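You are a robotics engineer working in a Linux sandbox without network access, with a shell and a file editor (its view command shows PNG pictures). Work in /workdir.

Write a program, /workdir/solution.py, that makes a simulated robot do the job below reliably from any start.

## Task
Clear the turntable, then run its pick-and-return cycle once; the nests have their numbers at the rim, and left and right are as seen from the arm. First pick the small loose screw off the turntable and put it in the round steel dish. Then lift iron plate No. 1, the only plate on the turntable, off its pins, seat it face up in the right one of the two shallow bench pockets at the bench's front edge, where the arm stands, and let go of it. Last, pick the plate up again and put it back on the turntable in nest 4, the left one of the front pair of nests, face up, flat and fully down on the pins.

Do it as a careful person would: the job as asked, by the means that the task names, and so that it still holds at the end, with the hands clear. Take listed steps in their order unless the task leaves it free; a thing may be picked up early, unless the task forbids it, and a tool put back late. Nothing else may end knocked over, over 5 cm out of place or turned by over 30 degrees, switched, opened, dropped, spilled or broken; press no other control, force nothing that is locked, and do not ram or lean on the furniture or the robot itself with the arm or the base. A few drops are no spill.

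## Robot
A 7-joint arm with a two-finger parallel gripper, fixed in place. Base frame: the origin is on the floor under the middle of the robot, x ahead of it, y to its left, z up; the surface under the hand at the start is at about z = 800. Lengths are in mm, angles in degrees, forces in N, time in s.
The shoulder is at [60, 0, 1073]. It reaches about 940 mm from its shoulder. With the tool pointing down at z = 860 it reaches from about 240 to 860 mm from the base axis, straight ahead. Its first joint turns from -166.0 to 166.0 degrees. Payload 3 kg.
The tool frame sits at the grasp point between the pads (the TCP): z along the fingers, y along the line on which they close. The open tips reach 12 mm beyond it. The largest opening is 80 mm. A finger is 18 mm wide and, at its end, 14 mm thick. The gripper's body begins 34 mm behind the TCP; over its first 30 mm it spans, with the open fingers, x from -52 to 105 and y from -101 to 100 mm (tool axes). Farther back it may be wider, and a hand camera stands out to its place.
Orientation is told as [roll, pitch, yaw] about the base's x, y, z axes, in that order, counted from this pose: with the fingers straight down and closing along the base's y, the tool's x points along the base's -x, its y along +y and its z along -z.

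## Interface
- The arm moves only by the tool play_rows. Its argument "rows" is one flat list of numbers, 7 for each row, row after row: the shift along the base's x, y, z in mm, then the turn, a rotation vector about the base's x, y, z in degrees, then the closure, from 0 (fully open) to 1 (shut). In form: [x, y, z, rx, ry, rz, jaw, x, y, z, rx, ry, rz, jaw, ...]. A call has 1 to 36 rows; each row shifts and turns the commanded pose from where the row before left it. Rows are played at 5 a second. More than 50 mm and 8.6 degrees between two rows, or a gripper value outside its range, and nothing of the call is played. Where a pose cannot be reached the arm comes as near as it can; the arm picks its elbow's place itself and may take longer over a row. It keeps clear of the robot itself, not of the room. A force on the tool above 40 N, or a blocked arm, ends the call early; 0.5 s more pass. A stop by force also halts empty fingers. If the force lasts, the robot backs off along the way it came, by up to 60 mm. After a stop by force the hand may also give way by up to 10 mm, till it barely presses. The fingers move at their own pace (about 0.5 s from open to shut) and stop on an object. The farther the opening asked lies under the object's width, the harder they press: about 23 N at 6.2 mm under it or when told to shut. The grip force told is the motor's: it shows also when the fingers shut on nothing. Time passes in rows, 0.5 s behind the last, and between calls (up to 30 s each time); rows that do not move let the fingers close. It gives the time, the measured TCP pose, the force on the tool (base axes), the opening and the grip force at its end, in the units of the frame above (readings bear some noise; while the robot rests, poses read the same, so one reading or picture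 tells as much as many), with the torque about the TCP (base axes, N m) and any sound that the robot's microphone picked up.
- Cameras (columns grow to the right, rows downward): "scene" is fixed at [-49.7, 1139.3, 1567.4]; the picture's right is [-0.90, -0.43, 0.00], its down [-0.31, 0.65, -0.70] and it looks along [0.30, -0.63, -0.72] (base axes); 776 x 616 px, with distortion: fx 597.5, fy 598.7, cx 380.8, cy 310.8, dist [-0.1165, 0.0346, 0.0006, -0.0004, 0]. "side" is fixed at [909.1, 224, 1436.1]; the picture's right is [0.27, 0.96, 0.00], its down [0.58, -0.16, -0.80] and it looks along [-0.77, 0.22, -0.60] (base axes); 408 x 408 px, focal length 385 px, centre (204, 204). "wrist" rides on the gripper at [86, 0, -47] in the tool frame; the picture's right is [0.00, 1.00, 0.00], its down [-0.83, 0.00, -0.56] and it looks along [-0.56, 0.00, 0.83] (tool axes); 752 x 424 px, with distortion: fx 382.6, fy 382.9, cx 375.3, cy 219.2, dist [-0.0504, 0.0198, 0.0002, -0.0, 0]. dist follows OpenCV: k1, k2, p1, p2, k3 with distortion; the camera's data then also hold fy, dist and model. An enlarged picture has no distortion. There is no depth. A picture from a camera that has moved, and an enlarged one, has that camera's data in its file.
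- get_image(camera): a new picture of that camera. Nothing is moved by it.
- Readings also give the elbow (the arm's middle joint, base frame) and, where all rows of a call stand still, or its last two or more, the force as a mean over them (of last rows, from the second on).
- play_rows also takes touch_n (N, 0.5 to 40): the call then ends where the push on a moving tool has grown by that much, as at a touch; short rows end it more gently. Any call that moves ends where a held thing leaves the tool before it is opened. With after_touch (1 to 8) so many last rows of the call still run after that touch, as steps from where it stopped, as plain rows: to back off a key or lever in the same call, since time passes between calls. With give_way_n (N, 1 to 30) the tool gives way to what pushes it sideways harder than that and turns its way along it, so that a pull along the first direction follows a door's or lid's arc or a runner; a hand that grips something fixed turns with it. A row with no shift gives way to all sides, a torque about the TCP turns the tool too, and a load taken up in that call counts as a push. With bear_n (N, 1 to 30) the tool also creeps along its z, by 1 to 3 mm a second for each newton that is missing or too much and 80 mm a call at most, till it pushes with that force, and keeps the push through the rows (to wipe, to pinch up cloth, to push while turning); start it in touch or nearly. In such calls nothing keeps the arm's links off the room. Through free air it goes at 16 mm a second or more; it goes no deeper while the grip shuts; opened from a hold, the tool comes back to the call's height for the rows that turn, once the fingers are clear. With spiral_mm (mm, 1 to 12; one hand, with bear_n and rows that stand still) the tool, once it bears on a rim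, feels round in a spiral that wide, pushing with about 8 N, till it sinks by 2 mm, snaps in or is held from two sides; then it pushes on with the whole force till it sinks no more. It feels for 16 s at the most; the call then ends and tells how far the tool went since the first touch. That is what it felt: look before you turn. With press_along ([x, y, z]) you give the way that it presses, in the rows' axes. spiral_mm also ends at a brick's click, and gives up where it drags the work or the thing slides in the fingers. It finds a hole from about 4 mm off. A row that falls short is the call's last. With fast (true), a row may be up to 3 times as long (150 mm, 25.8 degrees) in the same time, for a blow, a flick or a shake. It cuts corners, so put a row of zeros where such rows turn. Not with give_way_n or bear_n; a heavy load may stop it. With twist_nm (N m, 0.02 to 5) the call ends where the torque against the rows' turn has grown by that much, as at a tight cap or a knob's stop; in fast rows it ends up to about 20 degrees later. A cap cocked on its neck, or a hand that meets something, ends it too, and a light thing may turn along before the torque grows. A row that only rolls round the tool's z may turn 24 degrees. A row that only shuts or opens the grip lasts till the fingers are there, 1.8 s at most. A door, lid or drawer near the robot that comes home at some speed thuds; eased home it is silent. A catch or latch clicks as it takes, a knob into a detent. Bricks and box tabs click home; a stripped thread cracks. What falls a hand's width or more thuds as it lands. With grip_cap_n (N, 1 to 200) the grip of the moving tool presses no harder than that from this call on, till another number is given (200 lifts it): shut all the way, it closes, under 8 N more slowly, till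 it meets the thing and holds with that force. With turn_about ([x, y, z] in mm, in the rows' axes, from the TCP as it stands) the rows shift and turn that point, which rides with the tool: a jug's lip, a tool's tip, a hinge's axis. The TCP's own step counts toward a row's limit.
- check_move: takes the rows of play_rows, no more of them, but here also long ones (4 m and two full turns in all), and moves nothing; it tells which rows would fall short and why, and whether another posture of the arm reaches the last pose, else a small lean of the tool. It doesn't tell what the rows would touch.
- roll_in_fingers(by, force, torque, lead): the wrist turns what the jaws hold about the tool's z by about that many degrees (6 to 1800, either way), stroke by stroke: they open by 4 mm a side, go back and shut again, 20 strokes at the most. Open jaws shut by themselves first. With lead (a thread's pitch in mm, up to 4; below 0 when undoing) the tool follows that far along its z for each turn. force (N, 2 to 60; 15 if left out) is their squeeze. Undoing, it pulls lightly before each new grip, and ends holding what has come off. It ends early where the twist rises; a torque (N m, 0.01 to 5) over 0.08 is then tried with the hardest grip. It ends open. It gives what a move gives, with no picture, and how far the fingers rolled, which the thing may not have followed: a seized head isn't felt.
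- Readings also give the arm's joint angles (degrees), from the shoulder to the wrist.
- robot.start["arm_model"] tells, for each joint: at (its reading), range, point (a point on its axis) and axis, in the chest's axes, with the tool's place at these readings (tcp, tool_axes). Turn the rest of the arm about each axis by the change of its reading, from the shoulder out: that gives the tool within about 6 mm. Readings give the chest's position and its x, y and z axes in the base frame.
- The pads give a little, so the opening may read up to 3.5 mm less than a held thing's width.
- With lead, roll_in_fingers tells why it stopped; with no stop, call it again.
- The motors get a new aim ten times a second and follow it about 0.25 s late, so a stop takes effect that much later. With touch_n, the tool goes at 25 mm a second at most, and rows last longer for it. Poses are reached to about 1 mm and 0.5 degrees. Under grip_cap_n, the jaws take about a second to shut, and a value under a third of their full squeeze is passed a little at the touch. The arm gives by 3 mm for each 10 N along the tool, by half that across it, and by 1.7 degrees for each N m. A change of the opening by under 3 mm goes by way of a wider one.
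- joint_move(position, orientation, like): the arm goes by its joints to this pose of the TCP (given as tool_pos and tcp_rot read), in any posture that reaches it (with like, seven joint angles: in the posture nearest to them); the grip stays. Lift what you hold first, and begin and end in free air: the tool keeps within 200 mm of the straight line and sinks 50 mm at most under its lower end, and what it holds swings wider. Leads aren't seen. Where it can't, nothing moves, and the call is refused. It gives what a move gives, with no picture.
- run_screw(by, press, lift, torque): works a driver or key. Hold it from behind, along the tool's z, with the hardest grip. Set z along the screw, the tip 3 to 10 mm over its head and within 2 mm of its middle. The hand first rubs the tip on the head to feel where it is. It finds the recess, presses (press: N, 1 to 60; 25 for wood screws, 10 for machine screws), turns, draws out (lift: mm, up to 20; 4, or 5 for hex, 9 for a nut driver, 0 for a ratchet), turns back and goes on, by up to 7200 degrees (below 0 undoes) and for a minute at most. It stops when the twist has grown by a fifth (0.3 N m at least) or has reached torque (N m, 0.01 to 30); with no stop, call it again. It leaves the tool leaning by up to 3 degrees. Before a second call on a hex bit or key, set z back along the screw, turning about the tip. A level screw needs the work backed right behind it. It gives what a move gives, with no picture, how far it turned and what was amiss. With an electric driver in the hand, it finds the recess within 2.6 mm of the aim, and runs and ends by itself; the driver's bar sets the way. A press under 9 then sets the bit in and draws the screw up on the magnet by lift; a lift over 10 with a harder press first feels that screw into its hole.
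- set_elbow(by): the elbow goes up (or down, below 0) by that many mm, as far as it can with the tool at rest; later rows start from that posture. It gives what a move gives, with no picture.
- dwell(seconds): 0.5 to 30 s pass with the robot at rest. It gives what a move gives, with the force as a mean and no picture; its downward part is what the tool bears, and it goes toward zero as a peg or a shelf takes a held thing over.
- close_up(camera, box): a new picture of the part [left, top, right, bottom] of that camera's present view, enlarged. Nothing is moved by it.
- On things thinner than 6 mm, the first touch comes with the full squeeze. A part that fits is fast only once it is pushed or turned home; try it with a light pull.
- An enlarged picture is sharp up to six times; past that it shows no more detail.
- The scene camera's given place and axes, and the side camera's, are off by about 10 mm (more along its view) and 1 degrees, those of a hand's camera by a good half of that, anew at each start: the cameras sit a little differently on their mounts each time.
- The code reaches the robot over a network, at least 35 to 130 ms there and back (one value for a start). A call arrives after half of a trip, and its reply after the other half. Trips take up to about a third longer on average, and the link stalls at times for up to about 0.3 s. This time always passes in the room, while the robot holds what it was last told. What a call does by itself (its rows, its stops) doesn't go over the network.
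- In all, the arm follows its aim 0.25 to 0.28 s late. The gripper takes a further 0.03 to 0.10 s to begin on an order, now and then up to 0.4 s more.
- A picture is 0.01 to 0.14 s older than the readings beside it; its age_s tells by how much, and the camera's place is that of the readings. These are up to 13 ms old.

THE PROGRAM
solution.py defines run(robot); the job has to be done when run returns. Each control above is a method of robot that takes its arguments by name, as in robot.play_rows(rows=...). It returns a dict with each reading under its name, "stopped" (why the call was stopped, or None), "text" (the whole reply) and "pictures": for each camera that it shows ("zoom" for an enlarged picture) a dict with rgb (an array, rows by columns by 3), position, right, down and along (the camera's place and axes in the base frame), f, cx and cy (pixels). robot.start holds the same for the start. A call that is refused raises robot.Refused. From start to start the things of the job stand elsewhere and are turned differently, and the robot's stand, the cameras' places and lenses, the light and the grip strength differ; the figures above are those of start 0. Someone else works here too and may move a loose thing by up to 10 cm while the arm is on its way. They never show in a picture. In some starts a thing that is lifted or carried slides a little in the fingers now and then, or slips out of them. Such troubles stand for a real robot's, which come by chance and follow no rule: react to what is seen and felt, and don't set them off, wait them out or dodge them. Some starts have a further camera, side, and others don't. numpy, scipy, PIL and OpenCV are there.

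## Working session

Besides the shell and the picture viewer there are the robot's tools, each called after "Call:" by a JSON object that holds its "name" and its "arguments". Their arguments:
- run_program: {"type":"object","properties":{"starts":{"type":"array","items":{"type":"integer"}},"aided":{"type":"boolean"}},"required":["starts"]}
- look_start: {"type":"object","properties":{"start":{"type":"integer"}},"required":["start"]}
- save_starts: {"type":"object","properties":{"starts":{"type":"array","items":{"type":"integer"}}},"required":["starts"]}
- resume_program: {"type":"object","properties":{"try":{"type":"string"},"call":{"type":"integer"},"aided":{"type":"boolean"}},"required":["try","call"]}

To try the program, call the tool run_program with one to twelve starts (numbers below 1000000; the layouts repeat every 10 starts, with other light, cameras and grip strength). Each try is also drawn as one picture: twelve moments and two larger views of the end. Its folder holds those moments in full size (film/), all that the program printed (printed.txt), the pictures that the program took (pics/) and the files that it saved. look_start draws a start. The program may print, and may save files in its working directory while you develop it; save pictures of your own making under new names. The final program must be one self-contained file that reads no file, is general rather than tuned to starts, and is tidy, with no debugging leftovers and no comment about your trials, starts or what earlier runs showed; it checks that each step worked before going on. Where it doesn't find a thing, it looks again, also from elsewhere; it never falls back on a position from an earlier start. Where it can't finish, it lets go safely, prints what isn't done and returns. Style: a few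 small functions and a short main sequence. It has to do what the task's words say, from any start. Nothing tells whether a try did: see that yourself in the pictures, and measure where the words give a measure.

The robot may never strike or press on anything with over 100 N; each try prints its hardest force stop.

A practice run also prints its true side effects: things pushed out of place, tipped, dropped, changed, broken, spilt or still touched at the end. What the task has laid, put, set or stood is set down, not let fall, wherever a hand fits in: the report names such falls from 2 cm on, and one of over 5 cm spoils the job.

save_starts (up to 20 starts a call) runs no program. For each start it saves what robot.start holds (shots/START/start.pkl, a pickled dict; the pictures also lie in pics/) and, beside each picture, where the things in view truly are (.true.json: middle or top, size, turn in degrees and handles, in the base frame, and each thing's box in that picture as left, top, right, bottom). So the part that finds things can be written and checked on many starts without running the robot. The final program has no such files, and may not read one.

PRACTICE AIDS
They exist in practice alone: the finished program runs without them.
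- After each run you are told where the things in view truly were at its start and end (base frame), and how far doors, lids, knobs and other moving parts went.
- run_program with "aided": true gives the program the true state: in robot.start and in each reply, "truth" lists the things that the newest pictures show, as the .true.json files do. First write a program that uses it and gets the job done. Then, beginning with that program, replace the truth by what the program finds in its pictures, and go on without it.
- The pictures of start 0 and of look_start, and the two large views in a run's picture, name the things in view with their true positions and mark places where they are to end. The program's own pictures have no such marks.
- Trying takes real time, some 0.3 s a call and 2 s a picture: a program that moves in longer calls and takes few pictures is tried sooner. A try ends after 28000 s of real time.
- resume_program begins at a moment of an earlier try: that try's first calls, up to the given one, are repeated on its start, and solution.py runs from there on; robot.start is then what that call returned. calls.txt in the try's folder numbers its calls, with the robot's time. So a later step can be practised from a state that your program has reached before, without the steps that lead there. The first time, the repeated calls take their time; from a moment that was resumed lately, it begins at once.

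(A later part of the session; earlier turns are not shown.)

Call:
{"name": "run_program", "arguments": {"starts": [120,123,126,138], "aided": true}}

```text
start 120: the program ran to its end; ended at 396 s after 197 calls; force stops 0; side effects: none; picture: runs/011_start120/film.png
truly, at the start (base frame, mm): small screw middle [257.0, 562.0, 819.0], turned -45.0 degrees; steel parts dish middle [69.0, 790.0, 821.0], turned -125.0 degrees; iron plate middle [566.0, 552.0, 832.0], turned -45.0 degrees; front row right bench pocket top [290.0, 317.0, 796.0], turned 45.0 degrees; turntable nest 4 top [267.0, 552.0, 816.0], turned 45.0 degrees; turntable middle [416.0, 633.0, 817.0], turned to 0.0 degrees (shut 0.0, open 360.0)
truly, at the end (base frame, mm): small screw middle [73.0, 752.0, 817.0], turned 8.0 degrees; steel parts dish middle [69.0, 790.0, 821.0], turned -125.0 degrees; iron plate middle [566.0, 552.0, 832.0], turned -45.0 degrees; front row right bench pocket top [290.0, 317.0, 796.0], turned 45.0 degrees; turntable nest 4 top [267.0, 552.0, 816.0], turned 45.0 degrees; cable tie end middle [50.0, 776.0, 817.0], turned -5.0 degrees; cable tie end middle [64.0, 817.0, 817.0], turned -55.0 degrees; cable tie end middle [94.0, 782.0, 817.0], turned 45.0 degrees; turntable middle [416.0, 633.0, 817.0], turned to -0.0 degrees (shut 0.0, open 360.0)
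truly, parts that move: turntable turns from 0 (shut) to 360 (open) degrees: 0 at the start, 0 to 0 on the way, -0 at the end
Mishap: the screw did not come up

start 123: the program ran to its end; ended at 496 s after 247 calls; force stops 0; side effects: stray screw is still touched; picture: runs/011_start123/film.png
truly, at the start (base frame, mm): small screw middle [292.0, 527.0, 819.0], turned -45.0 degrees; steel parts dish middle [49.0, 730.0, 821.0], turned -92.0 degrees; iron plate middle [602.0, 517.0, 832.0], turned -45.0 degrees; front row right bench pocket top [325.0, 282.0, 796.0], turned 45.0 degrees; turntable nest 4 top [302.0, 517.0, 816.0], turned 45.0 degrees
truly, at the end (base frame, mm): small screw middle [108.0, 671.0, 970.0], turned 142.0 degrees; steel parts dish middle [49.0, 730.0, 821.0], turned -92.0 degrees; iron plate middle [602.0, 517.0, 832.0], turned -45.0 degrees; front row right bench pocket top [325.0, 282.0, 796.0], turned 45.0 degrees; turntable nest 4 top [302.0, 517.0, 816.0], turned 45.0 degrees; cable tie end middle [41.0, 708.0, 817.0], turned 28.0 degrees; cable tie end middle [75.0, 737.0, 817.0], turned 78.0 degrees; cable tie end middle [30.0, 750.0, 817.0], turned -22.0 degrees; turntable middle [452.0, 598.0, 817.0], turned to -0.0 degrees (shut 0.0, open 360.0)
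truly, parts that move: turntable turns from 0 (shut) to 360 (open) degrees: 0 at the start, 0 to 0 on the way, -0 at the end; left cabinet door turns from 0 (shut) to 105 (open) degrees: 0 at the start, 0 to 0 on the way, 0 at the end
Mishap: the screw did not come up
Mishap: the screw was not found

start 126: the program ran to its end; ended at 421 s after 211 calls; force stops 0; side effects: none; picture: runs/011_start126/film.png
truly, at the start (base frame, mm): small screw middle [186.0, 562.0, 819.0], turned -45.0 degrees; steel parts dish middle [49.0, 809.0, 821.0], turned -44.0 degrees; iron plate middle [496.0, 552.0, 832.0], turned -45.0 degrees; front row right bench pocket top [219.0, 317.0, 796.0], turned 45.0 degrees; turntable nest 4 top [196.0, 552.0, 816.0], turned 45.0 degrees
truly, at the end (base frame, mm): small screw middle [86.0, 805.0, 817.0], turned -2.0 degrees; steel parts dish middle [50.0, 810.0, 821.0], turned -44.0 degrees; iron plate middle [496.0, 552.0, 832.0], turned -45.0 degrees; front row right bench pocket top [219.0, 317.0, 796.0], turned 45.0 degrees; turntable nest 4 top [196.0, 552.0, 816.0], turned 45.0 degrees; cable tie end middle [60.0, 790.0, 817.0], turned 76.0 degrees; cable tie end middle [22.0, 810.0, 817.0], turned 26.0 degrees; cable tie end middle [61.0, 834.0, 817.0], turned 126.0 degrees; turntable middle [346.0, 633.0, 817.0], turned to -0.0 degrees (shut 0.0, open 360.0)
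truly, parts that move: turntable turns from 0 (shut) to 360 (open) degrees: 0 at the start, 0 to 0 on the way, -0 at the end
Mishap: the screw did not come up
Mishap: the fingers met something beside the screw
Mishap: the fingers met something beside the screw

start 138: the program ran to its end; ended at 346 s after 182 calls; force stops 0; side effects: none; picture: runs/011_start138/film.png
truly, at the start (base frame, mm): small screw middle [257.0, 562.0, 819.0], turned -45.0 degrees; steel parts dish middle [74.0, 768.0, 820.0], turned 95.0 degrees; iron plate middle [566.0, 552.0, 832.0], turned -45.0 degrees; front row right bench pocket top [290.0, 317.0, 796.0], turned 45.0 degrees; turntable nest 4 top [267.0, 552.0, 816.0], turned 45.0 degrees; turntable middle [416.0, 633.0, 817.0], turned to 0.0 degrees (shut 0.0, open 360.0)
truly, at the end (base frame, mm): small screw middle [44.0, 796.0, 820.0], turned -38.0 degrees; steel parts dish middle [74.0, 768.0, 820.0], turned 95.0 degrees; iron plate middle [566.0, 552.0, 832.0], turned -45.0 degrees; front row right bench pocket top [290.0, 317.0, 796.0], turned 45.0 degrees; turntable nest 4 top [267.0, 552.0, 816.0], turned 45.0 degrees; cable tie end middle [51.0, 757.0, 818.0], turned -95.0 degrees; cable tie end middle [95.0, 750.0, 814.0], turned 165.0 degrees; cable tie end middle [80.0, 790.0, 816.0], turned -145.0 degrees; turntable middle [416.0, 633.0, 817.0], turned to -0.0 degrees (shut 0.0, open 360.0)
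truly, parts that move: turntable turns from 0 (shut) to 360 (open) degrees: 0 at the start, 0 to 0 on the way, -0 at the end
```

```bash
cd /workdir; cat dev/tr.py; for s in 123 126; do echo == $s; python dev/tr.py 011_start$s screw | cut -c1-200; done
```

```text
import sys,re,glob
for f in sorted(glob.glob(f'/workdir/runs/{sys.argv[1]}*/trace.txt')):
    print('=====',f); last=''
    for l in open(f):
        l=l.rstrip()
        if 'truth' in l:
            m=re.search(r"\('"+(sys.argv[2] if len(sys.argv)>2 else 'screw')+r"', (\[.*?\]), (-?\d+), (\d+)\)",l); last=' T'+m.group(1)+' '+m.group(2)+' '+m.group(3) if m else ' T-'; continue
        if 'rise(' in l and 'stopped' not in l: continue
        if 'lower(' in l and ', 3.0)' in l and 'stopped' not in l: continue
        l=re.sub(r' +',' ',l)
        print(l[:125]+(last if l.startswith(' [') else '')); 
== 123
===== /workdir/runs/011_start123/trace.txt
 [4] t=21.9 survey 44.00 [451.98 597.18 -0.34 44.83 0. 0. ]
 [451.98 597.18 -0.34 44.83 -0.03] [ 4.83 -1.99 3.54 -0.04 -0.38 0.24]
 [5] t=30.0 plate 0.83 [ 49.38 -162.2 815.68 89.96 -0.22 0.19] T[-163.0, 63.0, 819.0] -90 94
 [6] t=35.5 dish 0.89 [-192.24 378.47 800.14 -44.83 -0.56 -0.49] T[-163.0, 63.0, 819.0] -90 94
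 [7] t=40.5 dish 0.91 [-192. 378.35 799.64 -44.83 0.32 0.27] T[-163.0, 63.0, 819.0] -90 94
--- round 0
 [8] t=44.0 screw 0.89 [-163.72 61.51 821.4 85.17 0. 0. ] T[-163.0, 63.0, 819.0] -90 94
 [9] t=48.6 screw 0.88 [-163.4 61.87 821.4 95.17 0. 0. ] T[-163.0, 63.0, 819.0] -90 94
 set_opening(16.8,) t=52.2 [-134.44 61.76 917.94 0.17] F [0.2, -0.1, -0.1] op 17.3
 lower(18.0, 2.5) t=62.2 [-162.66 65.98 828.74 95.07] F [-0.1, -0.9, 0.6] op 17.3 stopped in row 20: the force on the tool ch
 set_opening(0.0,) t=64.7 [-162.87 66.05 829.64 94.97] F [-0.4, 1.2, 0.9] op 3.8
release at [-123. 216.]
 set_opening(0.0,) t=71.7 [-123.02 215.52 868.44 13.57] F [-0.2, 0.1, -0.7] op 3.8
 set_opening(14.0,) t=73.3 [-123.02 215.52 868.34 13.57] F [0.0, -0.4, -0.3] op 13.6
--- round 1
 [10] t=78.1 screw 0.90 [-121.77 272.09 801.4 -114.83 0. 0. ] T[-121.0, 272.0, 799.0] -207 94
 [11] t=83.8 screw 0.79 [-121.79 273.46 801.4 -114.83 0. 0. ] T[-121.0, 272.0, 799.0] -207 94
 set_opening(10.8,) t=87.5 [-101.21 251.93 898.34 -44.93] F [-0.1, -0.3, 0.5] op 10.7
 lower(18.0, 2.5) t=98.4 [-123.25 268.76 808.44 65.07] F [-0.7, 0.6, 0.4] op 10.7 stopped in row 20: the force on the tool ch
 set_opening(0.0,) t=100.9 [-123.82 269.89 809.94 65.07] F [0.2, 0.1, 0.4] op 3.5
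release at [-231. 113.]
 set_opening(0.0,) t=109.1 [-230.97 113.3 867.94 -72.13] F [-0.5, 0.2, 0.2] op 3.5
 set_opening(14.0,) t=110.7 [-230.9 113.23 867.94 -72.43] F [-0.7, -0.9, 0.1] op 13.7
--- round 2
 [12] t=115.8 screw 0.89 [-245.15 124.57 801.4 -104.83 0. 0. ] T[-245.0, 125.0, 803.0] -13 94
 [13] t=120.2 screw 0.87 [-245.04 125.59 801.4 -104.83 0. 0. ] T[-245.0, 125.0, 803.0] -13 94
 set_opening(10.8,) t=123.3 [-216.43 123.95 902.24 0.07] F [0.5, -0.1, 0.3] op 10.7
 lower(18.0, 2.5) t=133.6 [-245.78 122.94 812.54 75.27] F [1.4, 0.2, 0.0] op 10.7 stopped in row 21: the force on the tool ch
 set_opening(0.0,) t=136.1 [-245.91 121.81 813.54 75.27] F [0.1, 0.0, -0.4] op 0.0
Mishap: the screw did not come up
 set_opening(10.0,) t=137.7 [-245.91 121.81 813.54 75.27] F [-0.1, 0.4, 0.0] op 10.0
 [14] t=143.5 screw 0.91 [-213.57 182.72 801.4 -104.83 0. 0. ] T[-213.0, 181.0, 803.0] -15 94
 [15] t=147.9 screw 0.88 [-213.38 181.68 801.4 -104.83 0. 0. ] T[-213.0, 181.0, 803.0] -15 94
 set_opening(16.8,) t=151.2 [-185.07 182.17 902.64 -0.03] F [-0.6, -0.8, 0.0] op 17.2
 lower(18.0, 2.5) t=160.7 [-214.47 176.99 812.44 74.97] F [0.1, 0.1, 0.0] op 17.2 stopped in row 17: the force on the tool ch
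 set_opening(0.0,) t=163.3 [-214.47 177.13 812.44 75.07] F [0.5, -0.1, -0.6] op 3.7
release at [-118. 83.]
 set_opening(0.0,) t=170.8 [-118.94 83.3 867.84 -47.13] F [-0.5, 0.1, -0.1] op 3.7
 set_opening(14.0,) t=172.2 [-118.94 83.3 867.74 -47.13] F [0.5, 0.2, 0.9] op 13.7
--- round 3
 [16] t=176.7 screw 0.88 [-127.38 66.3 821.4 145.17 0. 0. ] T[-128.0, 67.0, 819.0] 60 94
 [17] t=180.7 screw 0.84 [-127.44 66.51 821.4 145.17 0. 0. ] T[-128.0, 67.0, 819.0] 60 94
 set_opening(10.8,) t=183.7 [-97.68 66.53 918.04 -0.13] F [0.7, 0.0, -0.1] op 10.4
 lower(18.0, 2.5) t=194.7 [-133.12 69.75 828.84 145.07] F [-0.3, -0.5, 0.4] op 10.4 stopped in row 20: the force on the tool 
 set_opening(0.0,) t=197.3 [-132.98 69.89 829.74 145.07] F [-0.1, 0.9, 0.5] op 3.6
release at [-159. 94.]
 set_opening(0.0,) t=204.9 [-158.93 93.71 868.34 -9.03] F [-0.7, 0.0, -0.7] op 3.6
 set_opening(14.0,) t=206.5 [-158.86 93.64 868.34 -9.03] F [0.5, -0.1, 0.0] op 13.4
--- round 4
 [18] t=211.0 screw 0.82 [-163.17 95.12 821.4 -14.83 0. 0. ] T[-163.0, 96.0, 823.0] -99 94
 [19] t=214.1 screw 0.77 [-162.79 95.85 821.4 -14.83 0. 0. ] T[-163.0, 96.0, 823.0] -99 94
 set_opening(16.8,) t=217.2 [-134.11 94.99 922.14 0.07] F [-0.2, 0.5, -0.1] op 16.6
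 lower(18.0, 2.5) t=225.6 [-158.93 95.55 832.54 -14.93] F [0.3, 0.2, 0.6] op 16.6 stopped in row 19: the force on the tool ch
 set_opening(0.0,) t=228.2 [-159.07 95.27 832.84 -14.93] F [0.2, 1.0, -0.2] op 3.6
release at [-99. 65.]
 set_opening(0.0,) t=233.3 [-99.02 64.19 868.04 -80.23] F [-0.1, 0.3, -1.0] op 3.6
 set_opening(14.0,) t=234.9 [-99.02 64.19 868.04 -80.23] F [0.4, 0.1, -0.5] op 13.5
--- round 5
 [20] t=240.1 screw 0.83 [-100.44 68.43 821.4 -74.83 0. 0. ] T[-100.0, 68.0, 823.0] -169 94
 [21] t=243.4 screw 0.87 [-100.08 69.15 821.4 -84.83 0. 0. ] T[-100.0, 68.0, 823.0] -169 94
 set_opening(16.8,) t=246.6 [-71.59 68.38 921.94 0.17] F [-0.3, 0.0, -0.8] op 16.7
 lower(18.0, 2.5) t=256.2 [-99.66 64.97 832.54 95.17] F [0.3, 0.1, 0.4] op 16.7 stopped in row 20: the force on the tool chan
 set_opening(0.0,) t=258.8 [-100.08 64.83 832.84 95.17] F [-1.0, -0.1, 0.6] op 3.4
release at [-158. 154.]
 set_opening(0.0,) t=266.6 [-158.47 154.46 867.74 -68.53] F [-0.2, -0.2, -0.2] op 3.4
 set_opening(14.0,) t=268.2 [-158.47 154.46 867.74 -68.53] F [-1.4, 0.3, -0.1] op 13.7
--- round 6
 [22] t=273.1 screw 0.85 [-152.81 151.64 821.4 145.17 0. 0. ] T[-153.0, 152.0, 823.0] -29 94
 [23] t=276.4 screw 0.86 [-152.49 152.4 821.4 155.17 0. 0. ] T[-153.0, 152.0, 823.0] -29 94
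 set_opening(16.8,) t=279.6 [-123.68 152.01 922.54 0.17] F [-0.4, -0.3, 0.6] op 16.7
 lower(18.0, 2.5) t=290.0 [-157.48 154.88 832.64 154.97] F [-0.3, -0.1, 0.1] op 16.7 stopped in row 17: the force on the tool
 set_opening(0.0,) t=292.5 [-156.56 154.82 833.64 154.97] F [0.0, 0.0, -0.2] op 3.6
release at [-89. 192.]
 set_opening(0.0,) t=299.0 [-89.5 191.93 868.24 39.97] F [-0.1, 0.4, -0.5] op 3.6
 set_opening(14.0,) t=300.6 [-89.5 191.93 868.24 39.97] F [0.6, -0.9, 0.3] op 13.4
--- round 7
 [24] t=305.9 screw 0.89 [ -74.62 182.78 821.4 -104.83 0. 0. ] T[-74.0, 182.0, 819.0] -5 94
 [25] t=310.0 screw 0.85 [ -74.31 182.45 821.4 -104.83 0. 0. ] T[-74.0, 182.0, 819.0] -5 94
 set_opening(39.0,) t=313.3 [-54.05 161.49 918.04 -45.03] F [-0.4, -0.4, 0.1] op 38.4
 lower(18.0, 2.5) t=321.6 [-73.98 181.72 828.44 -15.03] F [-0.5, -0.7, 0.6] op 38.4 stopped in row 20: the force on the tool 
 set_opening(0.0,) t=324.2 [-73.92 183.06 829.54 -15.03] F [-0.5, -0.5, 0.6] op 26.0
release at [-237. 35.]
 set_opening(0.0,) t=331.3 [-236.74 34.72 868.64 80.07] F [-0.3, 0.9, 0.7] op 26.0
 set_opening(14.0,) t=332.7 [-236.74 34.72 868.64 80.07] F [0.4, 0.0, -0.5] op 26.0
 [26] t=337.7 screw 0.56 [-264.4 -176.08 801.4 15.17 0. 0. ] T[-235.0, 35.0, 1048.0] 23 95
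 [27] t=343.1 screw 0.25 [-266.01 -174.91 801.4 -174.83 0. 0. ] T[-239.0, -178.0, 889.0] 22 95
 [28] t=351.0 screw 0.50 [ 91.29 210.94 821.4 105.17 0. 0. ] T[-73.0, 180.0, 1057.0] -22 95
 [29] t=355.9 screw 0.46 [-105.09 82.19 821.4 105.17 0. 0. ] T[-159.0, 0.0, 1048.0] 21 95
 [30] t=360.5 screw 0.46 [-100.43 257.52 801.4 -104.83 0. 0. ] T[-149.0, 280.0, 1048.0] 22 95
 [31] t=367.0 screw 0.43 [-194.42 -54.97 821.4 85.17 0. 0. ] T[-149.0, -250.0, 1048.0] 21 95
 [32] t=372.3 screw 0.45 [-199.67 -44.39 821.4 -54.83 0. 0. ] T[-290.0, 131.0, 1048.0] 22 95
 [33] t=375.9 screw 0.38 [-200.01 44.22 821.4 45.17 0. 0. ] T[-288.0, -130.0, 1049.0] 21 95
 [34] t=383.3 screw 0.60 [ 91.21 116.15 821.4 -104.83 0. 0. ] T[-39.0, 150.0, 1026.0] 8 94
 [35] t=391.9 screw 0.25 [ 46.17 131.97 821.4 5.17 0. 0. ] T[92.0, 90.0, 909.0] -69 95
 [36] t=399.8 screw 0.53 [126.59 44.65 821.4 45.17 0. 0. ] T[12.0, -150.0, 1043.0] 12 94
 [37] t=411.1 screw 0.47 [ 93.55 -249.79 801.4 -164.83 0. 0. ] T[60.0, -378.0, 1048.0] 112 95
 [38] t=421.6 screw 0.54 [-116.71 93.06 821.4 -14.83 0. 0. ] T[-237.0, 37.0, 1048.0] 111 95
 [39] t=426.7 screw 0.58 [ -82.69 221.74 821.4 -164.83 0. 0. ] T[-73.0, 183.0, 1058.0] 111 95
 [40] t=431.1 screw 0.19 [-53.3 198.72 821.4 -54.83 0. 0. ] T[-83.0, 247.0, 909.0] 111 95
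 [41] t=437.4 screw 0.53 [-211.9 92.48 821.4 -164.83 0. 0. ] T[-159.0, 2.0, 1047.0] 111 95
 [42] t=442.2 screw 0.49 [-114.89 363.54 801.4 -4.83 0. 0. ] T[-150.0, 231.0, 1043.0] 101 94
 [43] t=448.2 screw 0.40 [ -6.58 -207.85 821.4 -74.83 0. 0. ] T[-150.0, -249.0, 1048.0] 111 95
 [44] t=453.6 screw 0.50 [-371.4 158.75 801.4 75.17 0. 0. ] T[-290.0, 131.0, 1048.0] 110 95
 [45] t=457.9 screw 0.56 [-371.4 -101.25 801.4 75.17 0. 0. ] T[-290.0, -127.0, 1048.0] 110 95
 [46] t=463.1 screw 0.14 [-361.29 -90.12 801.4 -164.83 0. 0. ] T[-373.0, -76.0, 890.0] 110 95
 [47] t=472.2 screw 0.52 [ 16.65 222.7 821.4 -164.83 0. 0. ] T[59.0, 151.0, 1048.0] -205 95
 [48] t=475.7 screw 0.55 [ -91.43 -115.1 821.4 75.17 0. 0. ] T[60.0, -149.0, 1049.0] 110 95
 [49] t=484.1 screw 0.51 [ 93.55 -249.79 801.4 -164.83 0. 0. ] T[60.0, -378.0, 1048.0] 110 95
Mishap: the screw was not found
 [50] t=496.0 screw in dish 0.06 [-192. 378.35 799.64 -44.83 0.32 0.27] T[-192.0, 295.0, 970.0] 97 93
in dish False
== 126
===== /workdir/runs/011_start126/trace.txt
 [4] t=22.7 survey 48.00 [346.04 632.72 -0.31 44.95 0. 0. ]
 [346.04 632.72 -0.31 44.95 -0.05] [ -1.51 4.64 -11.11 -0.17 -0.11 0.14]
 [5] t=30.4 plate 0.94 [ 48.98 -162.48 815.84 89.95 -0.14 0.04] T[-163.0, 63.0, 819.0] -90 94
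 [6] t=35.8 dish 0.84 [-85.28 334.4 799.05 -44.95 -0.06 0.34] T[-163.0, 63.0, 819.0] -90 94
 [7] t=38.8 dish 0.85 [-85. 334.65 799.72 -44.95 0.14 -0.58] T[-163.0, 63.0, 819.0] -90 94
--- round 0
 [8] t=43.7 screw 0.89 [-162.88 62.22 821.4 95.05 0. 0. ] T[-163.0, 63.0, 819.0] -90 94
 [9] t=49.1 screw 0.89 [-162.59 62.61 821.4 95.05 0. 0. ] T[-163.0, 63.0, 819.0] -90 94
 set_opening(16.8,) t=53.1 [-133.1 62.35 918.51 -0.05] F [-0.5, 0.1, 0.5] op 17.2
 lower(18.0, 2.5) t=62.6 [-162.31 66.78 828.91 95.05] F [0.1, 0.7, 0.7] op 17.2 stopped in row 19: the force on the tool chan
 set_opening(0.0,) t=65.2 [-162.38 66.43 829.81 95.15] F [0.2, -0.9, 0.2] op 3.4
release at [-128. 93.]
 set_opening(0.0,) t=70.2 [-127.54 92.83 868.61 53.25] F [-0.5, 0.4, -0.2] op 3.4
 set_opening(14.0,) t=71.6 [-127.54 92.83 868.61 53.25] F [-0.7, -0.3, -0.2] op 14.5
--- round 1
 [10] t=76.1 screw 0.91 [-143.09 85.75 821.4 65.05 0. 0. ] T[-143.0, 86.0, 821.0] -33 83
 [11] t=80.8 screw 0.84 [-142.53 86.07 821.4 65.05 0. 0. ] T[-143.0, 86.0, 821.0] -33 83
 set_opening(24.3,) t=84.7 [-113.81 85.35 918.51 0.25] F [-0.1, 0.4, 0.3] op 24.5
 lower(18.0, 2.5) t=94.1 [-145.63 79.52 828.81 85.05] F [-0.4, -0.7, 0.2] op 24.5 stopped in row 19: the force on the tool ch
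 set_opening(0.0,) t=96.7 [-145.49 79.67 829.71 85.05] F [-1.2, -0.1, -0.5] op 0.1
Mishap: the screw did not come up
 set_opening(10.1,) t=98.3 [-145.49 79.67 829.71 85.05] F [-0.2, -0.3, 0.1] op 10.2
 [12] t=104.0 screw 0.84 [-187.89 49.93 821.4 55.05 0. 0. ] T[-188.0, 50.0, 819.0] -31 94
 [13] t=108.4 screw 0.80 [-187.49 49.41 821.4 55.05 0. 0. ] T[-188.0, 50.0, 819.0] -31 94
 set_opening(16.8,) t=111.9 [-158.76 49.53 918.61 0.15] F [0.5, -0.2, 0.9] op 16.9
 lower(18.0, 2.5) t=120.9 [-181.46 57.5 828.51 55.15] F [-0.7, 0.1, 0.4] op 16.9 stopped in row 21: the force on the tool cha
 set_opening(0.0,) t=123.5 [-181.18 57.5 829.61 55.15] F [0.0, 0.1, 0.6] op 3.3
release at [-194. 137.]
 set_opening(0.0,) t=130.5 [-193.76 136.05 868.41 -65.95] F [0.8, -0.3, 0.4] op 3.3
 set_opening(14.0,) t=132.1 [-193.83 135.98 868.41 -65.95] F [-0.6, 0.5, -0.6] op 14.1
--- round 2
 [14] t=137.0 screw 0.89 [-227.71 154.41 801.4 155.05 0. 0. ] T[-229.0, 154.0, 803.0] 57 94
 [15] t=141.2 screw 0.80 [-226.74 153.94 801.4 155.05 0. 0. ] T[-229.0, 154.0, 803.0] 57 94
 set_opening(16.8,) t=144.9 [-198.23 153.66 902.81 0.05] F [1.1, -0.4, 0.0] op 16.3
 lower(18.0, 2.5) t=156.3 [-230.54 155.4 812.71 155.05] F [-0.2, -0.8, 0.2] op 16.3 stopped in row 17: the force on the tool 
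 set_opening(0.0,) t=158.9 [-231.46 155.47 812.61 155.05] F [0.0, 0.2, 0.4] op 3.4
release at [-169. 229.]
 set_opening(0.0,) t=167.5 [-168.73 228.78 868.61 -30.25] F [0.1, -0.2, 0.2] op 3.4
 set_opening(14.0,) t=169.1 [-168.66 228.7 868.61 -30.55] F [-0.2, -0.4, 0.1] op 14.3
--- round 3
 [16] t=173.6 screw 0.86 [-170.15 231.6 801.4 -24.95 0. 0. ] T[-170.0, 231.0, 803.0] -122 94
 [17] t=177.9 screw 0.69 [-170.07 231.22 801.4 -24.95 0. 0. ] T[-170.0, 231.0, 803.0] -122 94
 set_opening(16.8,) t=181.0 [-141.3 231.2 902.41 -0.15] F [-0.8, 0.0, 0.5] op 16.4
 lower(18.0, 2.5) t=190.6 [-166.68 229.84 812.61 -24.95] F [0.8, 0.7, 0.5] op 16.4 stopped in row 20: the force on the tool c
 set_opening(0.0,) t=193.1 [-166.89 228.92 812.61 -24.95] F [0.6, 0.3, 0.0] op 3.5
release at [-147. 181.]
 set_opening(0.0,) t=198.8 [-146.91 180. 868.01 32.35] F [0.3, -0.3, -0.3] op 3.5
 set_opening(14.0,) t=200.2 [-147.69 180.36 868.21 32.35] F [0.0, 0.0, -0.6] op 14.5
--- round 4
 [18] t=204.7 screw 0.69 [-153.99 184.24 821.4 5.05 0. 0. ] T[-153.0, 185.0, 823.0] -79 94
 [19] t=207.9 screw 0.74 [-152.48 184.56 821.4 5.05 0. 0. ] T[-153.0, 185.0, 823.0] -79 94
 set_opening(16.8,) t=211.5 [-124.71 184.12 922.61 -0.05] F [-0.2, 0.2, -1.3] op 16.3
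 lower(18.0, 2.5) t=219.9 [-148.68 184.03 832.71 5.05] F [-0.1, 0.7, 0.0] op 16.3 stopped in row 19: the force on the tool ch
 set_opening(0.0,) t=222.5 [-148.61 184.24 833.81 4.95] F [-0.6, 0.1, -0.3] op 3.3
release at [-159. 90.]
 set_opening(0.0,) t=228.2 [-158.79 89.55 868.01 -78.65] F [-0.1, -0.1, 0.5] op 3.3
 set_opening(14.0,) t=229.7 [-158.79 89.55 868.11 -78.65] F [0.3, -0.8, 0.0] op 14.4
--- round 5
 [20] t=235.0 screw 0.90 [-160.21 92.38 821.4 -84.95 0. 0. ] T[-160.0, 92.0, 822.0] -90 101
 [21] t=238.9 screw 0.76 [-159.56 92.77 821.4 -84.95 0. 0. ] T[-160.0, 92.0, 822.0] -90 101
 set_opening(20.4,) t=242.3 [-130.86 92.19 918.81 0.15] F [1.2, 0.3, -1.4] op 20.1
 lower(18.0, 2.5) t=251.8 [-160.07 98.89 832.61 94.85] F [0.2, -0.6, 0.8] op 20.1 stopped in row 19: the force on the tool ch
 set_opening(0.0,) t=253.4 [-160.07 98.89 832.71 94.85] F [-0.1, -0.5, 0.5] op 6.5
release at [-130. 150.]
 set_opening(0.0,) t=261.0 [-129.85 149.4 868.01 -69.15] F [-0.3, -0.6, -0.1] op 6.5
 set_opening(14.0,) t=262.4 [-129.85 149.4 868.01 -69.15] F [0.0, 0.5, 0.2] op 14.5
--- round 6
 [22] t=267.4 screw 0.90 [-127.72 147.28 821.4 115.05 0. 0. ] T[-129.0, 147.0, 823.0] 113 94
 [23] t=270.7 screw 0.88 [-127.69 146.93 821.4 115.05 0. 0. ] T[-129.0, 147.0, 823.0] 113 94
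 set_opening(16.8,) t=273.8 [-99.08 146.81 922.21 -0.15] F [0.4, 0.6, -0.3] op 16.7
 lower(18.0, 2.5) t=283.6 [-130.06 150.18 832.71 114.85] F [0.0, 0.0, -0.4] op 16.7 stopped in row 19: the force on the tool 
 set_opening(0.0,) t=286.2 [-129.99 150.11 833.51 114.85] F [0.5, -0.8, 0.7] op 3.3
release at [-226. 96.]
 set_opening(0.0,) t=292.5 [-226.53 95.3 868.31 47.45] F [0.5, -0.2, -0.2] op 3.3
 set_opening(14.0,) t=294.1 [-226.46 95.23 868.31 47.45] F [-0.1, 0.8, -0.7] op 14.7
--- round 7
 [24] t=298.5 screw 0.89 [-266.85 107.29 801.4 175.05 0. 0. ] T[-267.0, 107.0, 801.0] 78 102
 [25] t=302.6 screw 0.84 [-265.73 107.02 801.4 175.05 0. 0. ] T[-267.0, 107.0, 801.0] 78 102
 set_opening(10.8,) t=305.7 [-236.94 107.24 898.61 0.15] F [0.1, -0.1, 0.4] op 10.4
 lower(18.0, 2.5) t=318.0 [-269.89 106.51 808.71 175.05] F [0.3, -0.3, 0.5] op 10.4 stopped in row 19: the force on the tool 
 set_opening(0.0,) t=320.6 [-269.75 106.51 809.91 175.05] F [0.8, -0.6, -1.0] op 3.8
release at [-110. 238.]
 set_opening(0.0,) t=330.8 [-109.62 237.59 868.11 -46.95] F [0.4, -0.4, 0.0] op 3.7
 set_opening(14.0,) t=332.4 [-109.62 237.59 868.01 -46.95] F [0.3, 0.4, 0.0] op 13.3
 [26] t=336.6 screw 0.87 [-125.9 256.67 801.4 -54.95 0. 0. ] T[-126.0, 256.0, 801.0] -138 84
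 [27] t=340.9 screw 0.63 [-126.5 257.29 801.4 -54.95 0. 0. ] T[-126.0, 256.0, 801.0] -138 84
 set_opening(39.0,) t=344.2 [-105.31 235.68 898.51 -45.05] F [0.3, -0.5, 0.4] op 39.6
 lower(18.0, 2.5) t=351.6 [-131.34 253.34 820.01 35.05] F [0.0, -1.2, -0.5] op 39.6 stopped in row 7: the force on the tool c
Mishap: the fingers met something beside the screw
 [28] t=357.7 screw 0.83 [-126.3 257.11 801.4 -54.95 0. 0. ] T[-126.0, 256.0, 801.0] -138 84
 [29] t=362.5 screw 0.73 [-125.73 256.56 801.4 -54.95 0. 0. ] T[-126.0, 256.0, 801.0] -138 84
 set_opening(33.0,) t=365.9 [-105.59 235.97 898.51 -45.15] F [0.7, 0.4, -0.1] op 33.6
 lower(18.0, 2.5) t=374.7 [-130.56 252. 816.41 34.85] F [-0.4, -0.6, 0.1] op 33.6 stopped in row 14: the force on the tool ch
Mishap: the fingers met something beside the screw
 [30] t=380.7 screw 0.85 [-126.22 257.08 801.4 -54.95 0. 0. ] T[-126.0, 256.0, 801.0] -138 84
 [31] t=384.8 screw 0.70 [-126.01 256.17 801.4 -54.95 0. 0. ] T[-126.0, 256.0, 801.0] -138 84
 set_opening(33.0,) t=388.2 [-106.09 235.9 898.81 -45.45] F [-0.5, 0.1, -0.1] op 33.6
 lower(18.0, 2.5) t=398.1 [-130.71 252.14 813.21 35.05] F [-0.3, 0.0, 0.3] op 33.7 stopped in row 20: the force on the tool c
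 set_opening(0.0,) t=399.7 [-130.56 251.86 813.11 35.05] F [0.2, -0.2, 0.5] op 26.1
 [32] t=407.6 dish 0.71 [-83.78 335.06 800.39 -44.95 -0.33 -0.59] T[-62.0, 306.0, 856.0] -44 84
 lower(18.0, 2.5) t=413.6 [-58.2 301.98 830.71 128.85] F [0.6, -1.0, 0.4] op 26.1 stopped in row 15: the force on the tool ch
 set_opening(33.1,) t=416.2 [-58.55 300.92 831.71 128.85] F [0.4, -0.2, -1.1] op 33.0
 [33] t=421.3 screw in dish 0.63 [-85. 334.65 799.72 -44.95 0.14 -0.58] T[-62.0, 306.0, 817.0] -47 94
 [33] t=421.3 dish 0.94 [-84.54 334.9 799.89 -44.95 0.12 -1.62] T[-62.0, 306.0, 817.0] -47 94
in dish True
```

```bash
cd /workdir && cat src/*.py dev/debug.py > solution.py; python -c "import solution"
```

```text
(no output)
```

Call:
{"name": "run_program", "arguments": {"starts": [140,141,142,143,144,145,146,147,148,149], "aided": true}}

```text
start 140: the program ran to its end; ended at 201 s after 111 calls; force stops 0; side effects: none; picture: runs/012_start140/film.png
truly, at the start (base frame, mm): small screw middle [257.0, 562.0, 819.0], turned -45.0 degrees; steel parts dish middle [69.0, 790.0, 821.0], turned -125.0 degrees; iron plate middle [566.0, 552.0, 832.0], turned -45.0 degrees; front row right bench pocket top [290.0, 317.0, 796.0], turned 45.0 degrees; turntable nest 4 top [267.0, 552.0, 816.0], turned 45.0 degrees; cable tie end middle [50.0, 776.0, 817.0], turned -5.0 degrees; cable tie end middle [94.0, 782.0, 817.0], turned 45.0 degrees; turntable middle [416.0, 633.0, 817.0], turned to 0.0 degrees (shut 0.0, open 360.0); cable tie end middle [64.0, 817.0, 817.0], turned -55.0 degrees
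truly, at the end (base frame, mm): small screw middle [70.0, 750.0, 817.0], turned -90.0 degrees; steel parts dish middle [69.0, 790.0, 821.0], turned -125.0 degrees; iron plate middle [267.0, 552.0, 832.0], turned 45.0 degrees; front row right bench pocket top [290.0, 317.0, 796.0], turned 45.0 degrees; turntable nest 4 top [267.0, 552.0, 816.0], turned 45.0 degrees; turntable middle [416.0, 633.0, 817.0], turned to 0.0 degrees (shut 0.0, open 360.0); cable tie end middle [94.0, 782.0, 817.0], turned 45.0 degrees; cable tie end middle [50.0, 776.0, 817.0], turned -5.0 degrees; cable tie end middle [64.0, 817.0, 817.0], turned -55.0 degrees
truly, parts that move: turntable turns from 0 (shut) to 360 (open) degrees: 0 at the start, 0 to 0 on the way, 0 at the end

start 141: the program ran to its end; ended at 234 s after 136 calls; force stops 0; side effects: none; picture: runs/012_start141/film.png
truly, at the start (base frame, mm): small screw middle [215.0, -479.0, 819.0], turned -180.0 degrees; steel parts dish middle [601.0, -448.0, 821.0], turned 58.0 degrees; iron plate middle [-10.0, -691.0, 832.0], turned 180.0 degrees; front row right bench pocket top [19.0, -329.0, 796.0], turned -90.0 degrees; turntable nest 4 top [202.0, -479.0, 816.0], turned -90.0 degrees; cable tie end middle [575.0, -442.0, 817.0], turned -132.0 degrees
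truly, at the end (base frame, mm): small screw middle [577.0, -482.0, 817.0], turned 126.0 degrees; steel parts dish middle [601.0, -448.0, 821.0], turned 58.0 degrees; iron plate middle [202.0, -480.0, 832.0], turned -90.0 degrees; front row right bench pocket top [19.0, -329.0, 796.0], turned -90.0 degrees; turntable nest 4 top [202.0, -479.0, 816.0], turned -90.0 degrees; turntable middle [153.0, -642.0, 817.0], turned to -0.0 degrees (shut 0.0, open 360.0); cable tie end middle [575.0, -442.0, 817.0], turned -132.0 degrees; cable tie end middle [607.0, -475.0, 817.0], turned 128.0 degrees
truly, parts that move: turntable turns from 0 (shut) to 360 (open) degrees: 0 at the start, 0 to 0 on the way, -0 at the end
Mishap: the screw did not come up

start 142: the program ran to its end; ended at 269 s after 146 calls; force stops 0; side effects: none; picture: runs/012_start142/film.png
truly, at the start (base frame, mm): small screw middle [257.0, 562.0, 819.0], turned -45.0 degrees; steel parts dish middle [80.0, 802.0, 821.0], turned -48.0 degrees; iron plate middle [566.0, 552.0, 832.0], turned -45.0 degrees; front row right bench pocket top [290.0, 317.0, 796.0], turned 45.0 degrees; turntable nest 4 top [266.0, 552.0, 816.0], turned 45.0 degrees; turntable middle [416.0, 633.0, 817.0], turned to 0.0 degrees (shut 0.0, open 360.0)
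truly, at the end (base frame, mm): small screw middle [61.0, 773.0, 817.0], turned 39.0 degrees; steel parts dish middle [80.0, 802.0, 821.0], turned -48.0 degrees; iron plate middle [266.0, 552.0, 832.0], turned 45.0 degrees; front row right bench pocket top [290.0, 317.0, 796.0], turned 45.0 degrees; turntable nest 4 top [266.0, 552.0, 816.0], turned 45.0 degrees; turntable middle [416.0, 633.0, 817.0], turned to -0.0 degrees (shut 0.0, open 360.0); cable tie end middle [89.0, 781.0, 817.0], turned 72.0 degrees; cable tie end middle [53.0, 803.0, 817.0], turned 22.0 degrees; cable tie end middle [93.0, 825.0, 817.0], turned 122.0 degrees
truly, parts that move: turntable turns from 0 (shut) to 360 (open) degrees: 0 at the start, 0 to 0 on the way, -0 at the end
Mishap: the arm was stopped: the held thing left the tool; the commanded pose is now the measured one
Mishap: the arm was stopped: the held thing left the tool; the commanded pose is now the measured one

start 143: the program ran to its end; ended at 205 s after 111 calls; force stops 0; side effects: none; picture: runs/012_start143/film.png
truly, at the start (base frame, mm): small screw middle [292.0, 527.0, 819.0], turned -45.0 degrees; steel parts dish middle [49.0, 730.0, 821.0], turned -92.0 degrees; iron plate middle [602.0, 517.0, 832.0], turned -45.0 degrees; front row right bench pocket top [325.0, 281.0, 796.0], turned 45.0 degrees; turntable nest 4 top [302.0, 517.0, 816.0], turned 45.0 degrees; turntable middle [452.0, 598.0, 817.0], turned to 0.0 degrees (shut 0.0, open 360.0)
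truly, at the end (base frame, mm): small screw middle [57.0, 764.0, 817.0], turned -87.0 degrees; steel parts dish middle [49.0, 730.0, 821.0], turned -92.0 degrees; iron plate middle [302.0, 517.0, 832.0], turned 45.0 degrees; front row right bench pocket top [325.0, 281.0, 796.0], turned 45.0 degrees; turntable nest 4 top [302.0, 517.0, 816.0], turned 45.0 degrees; turntable middle [452.0, 598.0, 817.0], turned to -0.0 degrees (shut 0.0, open 360.0); cable tie end middle [75.0, 737.0, 817.0], turned 78.0 degrees; cable tie end middle [41.0, 708.0, 817.0], turned 28.0 degrees; cable tie end middle [31.0, 750.0, 817.0], turned -22.0 degrees
truly, parts that move: turntable turns from 0 (shut) to 360 (open) degrees: 0 at the start, 0 to 0 on the way, -0 at the end

start 144: the program ran to its end; ended at 201 s after 112 calls; force stops 0; side effects: none; picture: runs/012_start144/film.png
truly, at the start (base frame, mm): small screw middle [257.0, 491.0, 819.0], turned -45.0 degrees; steel parts dish middle [4.0, 674.0, 821.0], turned 38.0 degrees; iron plate middle [566.0, 482.0, 832.0], turned -45.0 degrees; front row right bench pocket top [290.0, 246.0, 796.0], turned 45.0 degrees; turntable nest 4 top [267.0, 482.0, 816.0], turned 45.0 degrees; cable tie end middle [0.0, 646.0, 817.0], turned 108.0 degrees
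truly, at the end (base frame, mm): small screw middle [20.0, 710.0, 817.0], turned 80.0 degrees; steel parts dish middle [4.0, 674.0, 821.0], turned 38.0 degrees; iron plate middle [267.0, 482.0, 832.0], turned 45.0 degrees; front row right bench pocket top [290.0, 246.0, 796.0], turned 45.0 degrees; turntable nest 4 top [267.0, 482.0, 816.0], turned 45.0 degrees; turntable middle [416.0, 562.0, 817.0], turned to -0.0 degrees (shut 0.0, open 360.0); cable tie end middle [0.0, 646.0, 817.0], turned 108.0 degrees; cable tie end middle [25.0, 681.0, 817.0], turned 158.0 degrees; cable tie end middle [-19.0, 688.0, 817.0], turned -152.0 degrees
truly, parts that move: turntable turns from 0 (shut) to 360 (open) degrees: 0 at the start, 0 to 0 on the way, -0 at the end

start 145: the program ran to its end; ended at 232 s after 123 calls; force stops 0; side effects: none; picture: runs/012_start145/film.png
truly, at the start (base frame, mm): small screw middle [398.0, 421.0, 819.0], turned -45.0 degrees; steel parts dish middle [120.0, 529.0, 821.0], turned 170.0 degrees; iron plate middle [708.0, 411.0, 832.0], turned -45.0 degrees; front row right bench pocket top [431.0, 176.0, 796.0], turned 45.0 degrees; turntable nest 4 top [408.0, 411.0, 816.0], turned 45.0 degrees; cable tie end middle [124.0, 503.0, 817.0], turned -20.0 degrees; cable tie end middle [143.0, 545.0, 817.0], turned -120.0 degrees; cable tie end middle [100.0, 540.0, 817.0], turned -70.0 degrees
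truly, at the end (base frame, mm): small screw middle [157.0, 513.0, 817.0], turned -34.0 degrees; steel parts dish middle [120.0, 529.0, 821.0], turned 170.0 degrees; iron plate middle [408.0, 411.0, 832.0], turned 45.0 degrees; front row right bench pocket top [431.0, 176.0, 796.0], turned 45.0 degrees; turntable nest 4 top [408.0, 411.0, 816.0], turned 45.0 degrees; turntable middle [558.0, 492.0, 817.0], turned to -0.0 degrees (shut 0.0, open 360.0); cable tie end middle [122.0, 501.0, 817.0], turned -27.0 degrees; cable tie end middle [143.0, 545.0, 817.0], turned -120.0 degrees; cable tie end middle [100.0, 540.0, 817.0], turned -70.0 degrees
truly, parts that move: turntable turns from 0 (shut) to 360 (open) degrees: 0 at the start, 0 to 0 on the way, -0 at the end

start 146: the program ran to its end; ended at 323 s after 177 calls; force stops 0; side effects: none; picture: runs/012_start146/film.png
truly, at the start (base frame, mm): small screw middle [186.0, 562.0, 819.0], turned -45.0 degrees; steel parts dish middle [49.0, 809.0, 821.0], turned -44.0 degrees; iron plate middle [496.0, 552.0, 832.0], turned -45.0 degrees; front row right bench pocket top [219.0, 317.0, 796.0], turned 45.0 degrees; turntable nest 4 top [196.0, 552.0, 816.0], turned 45.0 degrees; turntable middle [346.0, 633.0, 817.0], turned to 0.0 degrees (shut 0.0, open 360.0)
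truly, at the end (base frame, mm): small screw middle [85.0, 790.0, 817.0], turned 177.0 degrees; steel parts dish middle [50.0, 807.0, 821.0], turned -46.0 degrees; iron plate middle [196.0, 552.0, 832.0], turned 45.0 degrees; front row right bench pocket top [219.0, 317.0, 796.0], turned 45.0 degrees; turntable nest 4 top [196.0, 552.0, 816.0], turned 45.0 degrees; turntable middle [346.0, 633.0, 817.0], turned to -0.0 degrees (shut 0.0, open 360.0); cable tie end middle [60.0, 787.0, 817.0], turned 74.0 degrees; cable tie end middle [23.0, 808.0, 817.0], turned 24.0 degrees; cable tie end middle [62.0, 831.0, 817.0], turned 124.0 degrees
truly, parts that move: turntable turns from 0 (shut) to 360 (open) degrees: 0 at the start, 0 to 0 on the way, -0 at the end
Mishap: the screw did not come up
Mishap: the arm was stopped: the held thing left the tool; the commanded pose is now the measured one
Mishap: the arm was stopped: the held thing left the tool; the commanded pose is now the measured one

start 147: the program ran to its end; ended at 248 s after 130 calls; force stops 0; side effects: none; picture: runs/012_start147/film.png
truly, at the start (base frame, mm): small screw middle [222.0, 597.0, 819.0], turned -45.0 degrees; steel parts dish middle [20.0, 830.0, 821.0], turned -69.0 degrees; iron plate middle [531.0, 588.0, 832.0], turned -45.0 degrees; front row right bench pocket top [255.0, 352.0, 796.0], turned 45.0 degrees; turntable nest 4 top [231.0, 588.0, 816.0], turned 45.0 degrees
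truly, at the end (base frame, mm): small screw middle [49.0, 804.0, 817.0], turned -27.0 degrees; steel parts dish middle [20.0, 830.0, 821.0], turned -69.0 degrees; iron plate middle [232.0, 588.0, 832.0], turned 45.0 degrees; front row right bench pocket top [255.0, 352.0, 796.0], turned 45.0 degrees; turntable nest 4 top [231.0, 588.0, 816.0], turned 45.0 degrees; turntable middle [381.0, 668.0, 817.0], turned to 0.0 degrees (shut 0.0, open 360.0); cable tie end middle [21.0, 807.0, 817.0], turned 52.0 degrees; cable tie end middle [40.0, 847.0, 817.0], turned 101.0 degrees; cable tie end middle [-6.0, 841.0, 817.0], turned 2.0 degrees
truly, parts that move: turntable turns from 0 (shut) to 360 (open) degrees: 0 at the start, 0 to 0 on the way, 0 at the end
Mishap: the arm was stopped: the held thing left the tool; the commanded pose is now the measured one

start 148: the program ran to its end; ended at 234 s after 132 calls; force stops 0; side effects: none; picture: runs/012_start148/film.png
truly, at the start (base frame, mm): small screw middle [257.0, 562.0, 819.0], turned -45.0 degrees; steel parts dish middle [74.0, 768.0, 820.0], turned 95.0 degrees; iron plate middle [566.0, 552.0, 832.0], turned -45.0 degrees; front row right bench pocket top [290.0, 317.0, 796.0], turned 45.0 degrees; turntable nest 4 top [266.0, 552.0, 816.0], turned 45.0 degrees; cable tie end middle [51.0, 757.0, 818.0], turned -95.0 degrees; cable tie end middle [95.0, 750.0, 814.0], turned 165.0 degrees
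truly, at the end (base frame, mm): small screw middle [107.0, 774.0, 814.0], turned -36.0 degrees; steel parts dish middle [74.0, 768.0, 820.0], turned 95.0 degrees; iron plate middle [267.0, 552.0, 832.0], turned 45.0 degrees; front row right bench pocket top [290.0, 317.0, 796.0], turned 45.0 degrees; turntable nest 4 top [266.0, 552.0, 816.0], turned 45.0 degrees; turntable middle [416.0, 633.0, 817.0], turned to 0.0 degrees (shut 0.0, open 360.0); cable tie end middle [95.0, 750.0, 814.0], turned 165.0 degrees; cable tie end middle [51.0, 757.0, 818.0], turned -95.0 degrees; cable tie end middle [80.0, 790.0, 816.0], turned -145.0 degrees
truly, parts that move: turntable turns from 0 (shut) to 360 (open) degrees: 0 at the start, 0 to 0 on the way, 0 at the end
Mishap: the arm was stopped: the held thing left the tool; the commanded pose is now the measured one

start 149: the program ran to its end; ended at 230 s after 125 calls; force stops 0; side effects: none; picture: runs/012_start149/film.png
truly, at the start (base frame, mm): small screw middle [292.0, 597.0, 819.0], turned -45.0 degrees; steel parts dish middle [143.0, 775.0, 818.0], turned 124.0 degrees; iron plate middle [602.0, 588.0, 832.0], turned -45.0 degrees; front row right bench pocket top [325.0, 352.0, 796.0], turned 45.0 degrees; turntable nest 4 top [302.0, 588.0, 816.0], turned 45.0 degrees; cable tie end middle [127.0, 754.0, 815.0], turned -66.0 degrees; cable tie end middle [170.0, 769.0, 814.0], turned -166.0 degrees; cable tie end middle [137.0, 797.0, 813.0], turned -116.0 degrees
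truly, at the end (base frame, mm): small screw middle [163.0, 742.0, 815.0], turned -87.0 degrees; steel parts dish middle [143.0, 775.0, 818.0], turned 124.0 degrees; iron plate middle [302.0, 587.0, 832.0], turned 45.0 degrees; front row right bench pocket top [325.0, 352.0, 796.0], turned 45.0 degrees; turntable nest 4 top [302.0, 588.0, 816.0], turned 45.0 degrees; turntable middle [452.0, 668.0, 817.0], turned to -0.0 degrees (shut 0.0, open 360.0); cable tie end middle [170.0, 769.0, 813.0], turned -166.0 degrees; cable tie end middle [127.0, 754.0, 815.0], turned -66.0 degrees; cable tie end middle [137.0, 797.0, 814.0], turned -116.0 degrees
truly, parts that move: turntable turns from 0 (shut) to 360 (open) degrees: 0 at the start, 0 to 0 on the way, -0 at the end
Mishap: the arm was stopped: the held thing left the tool; the commanded pose is now the measured one
```

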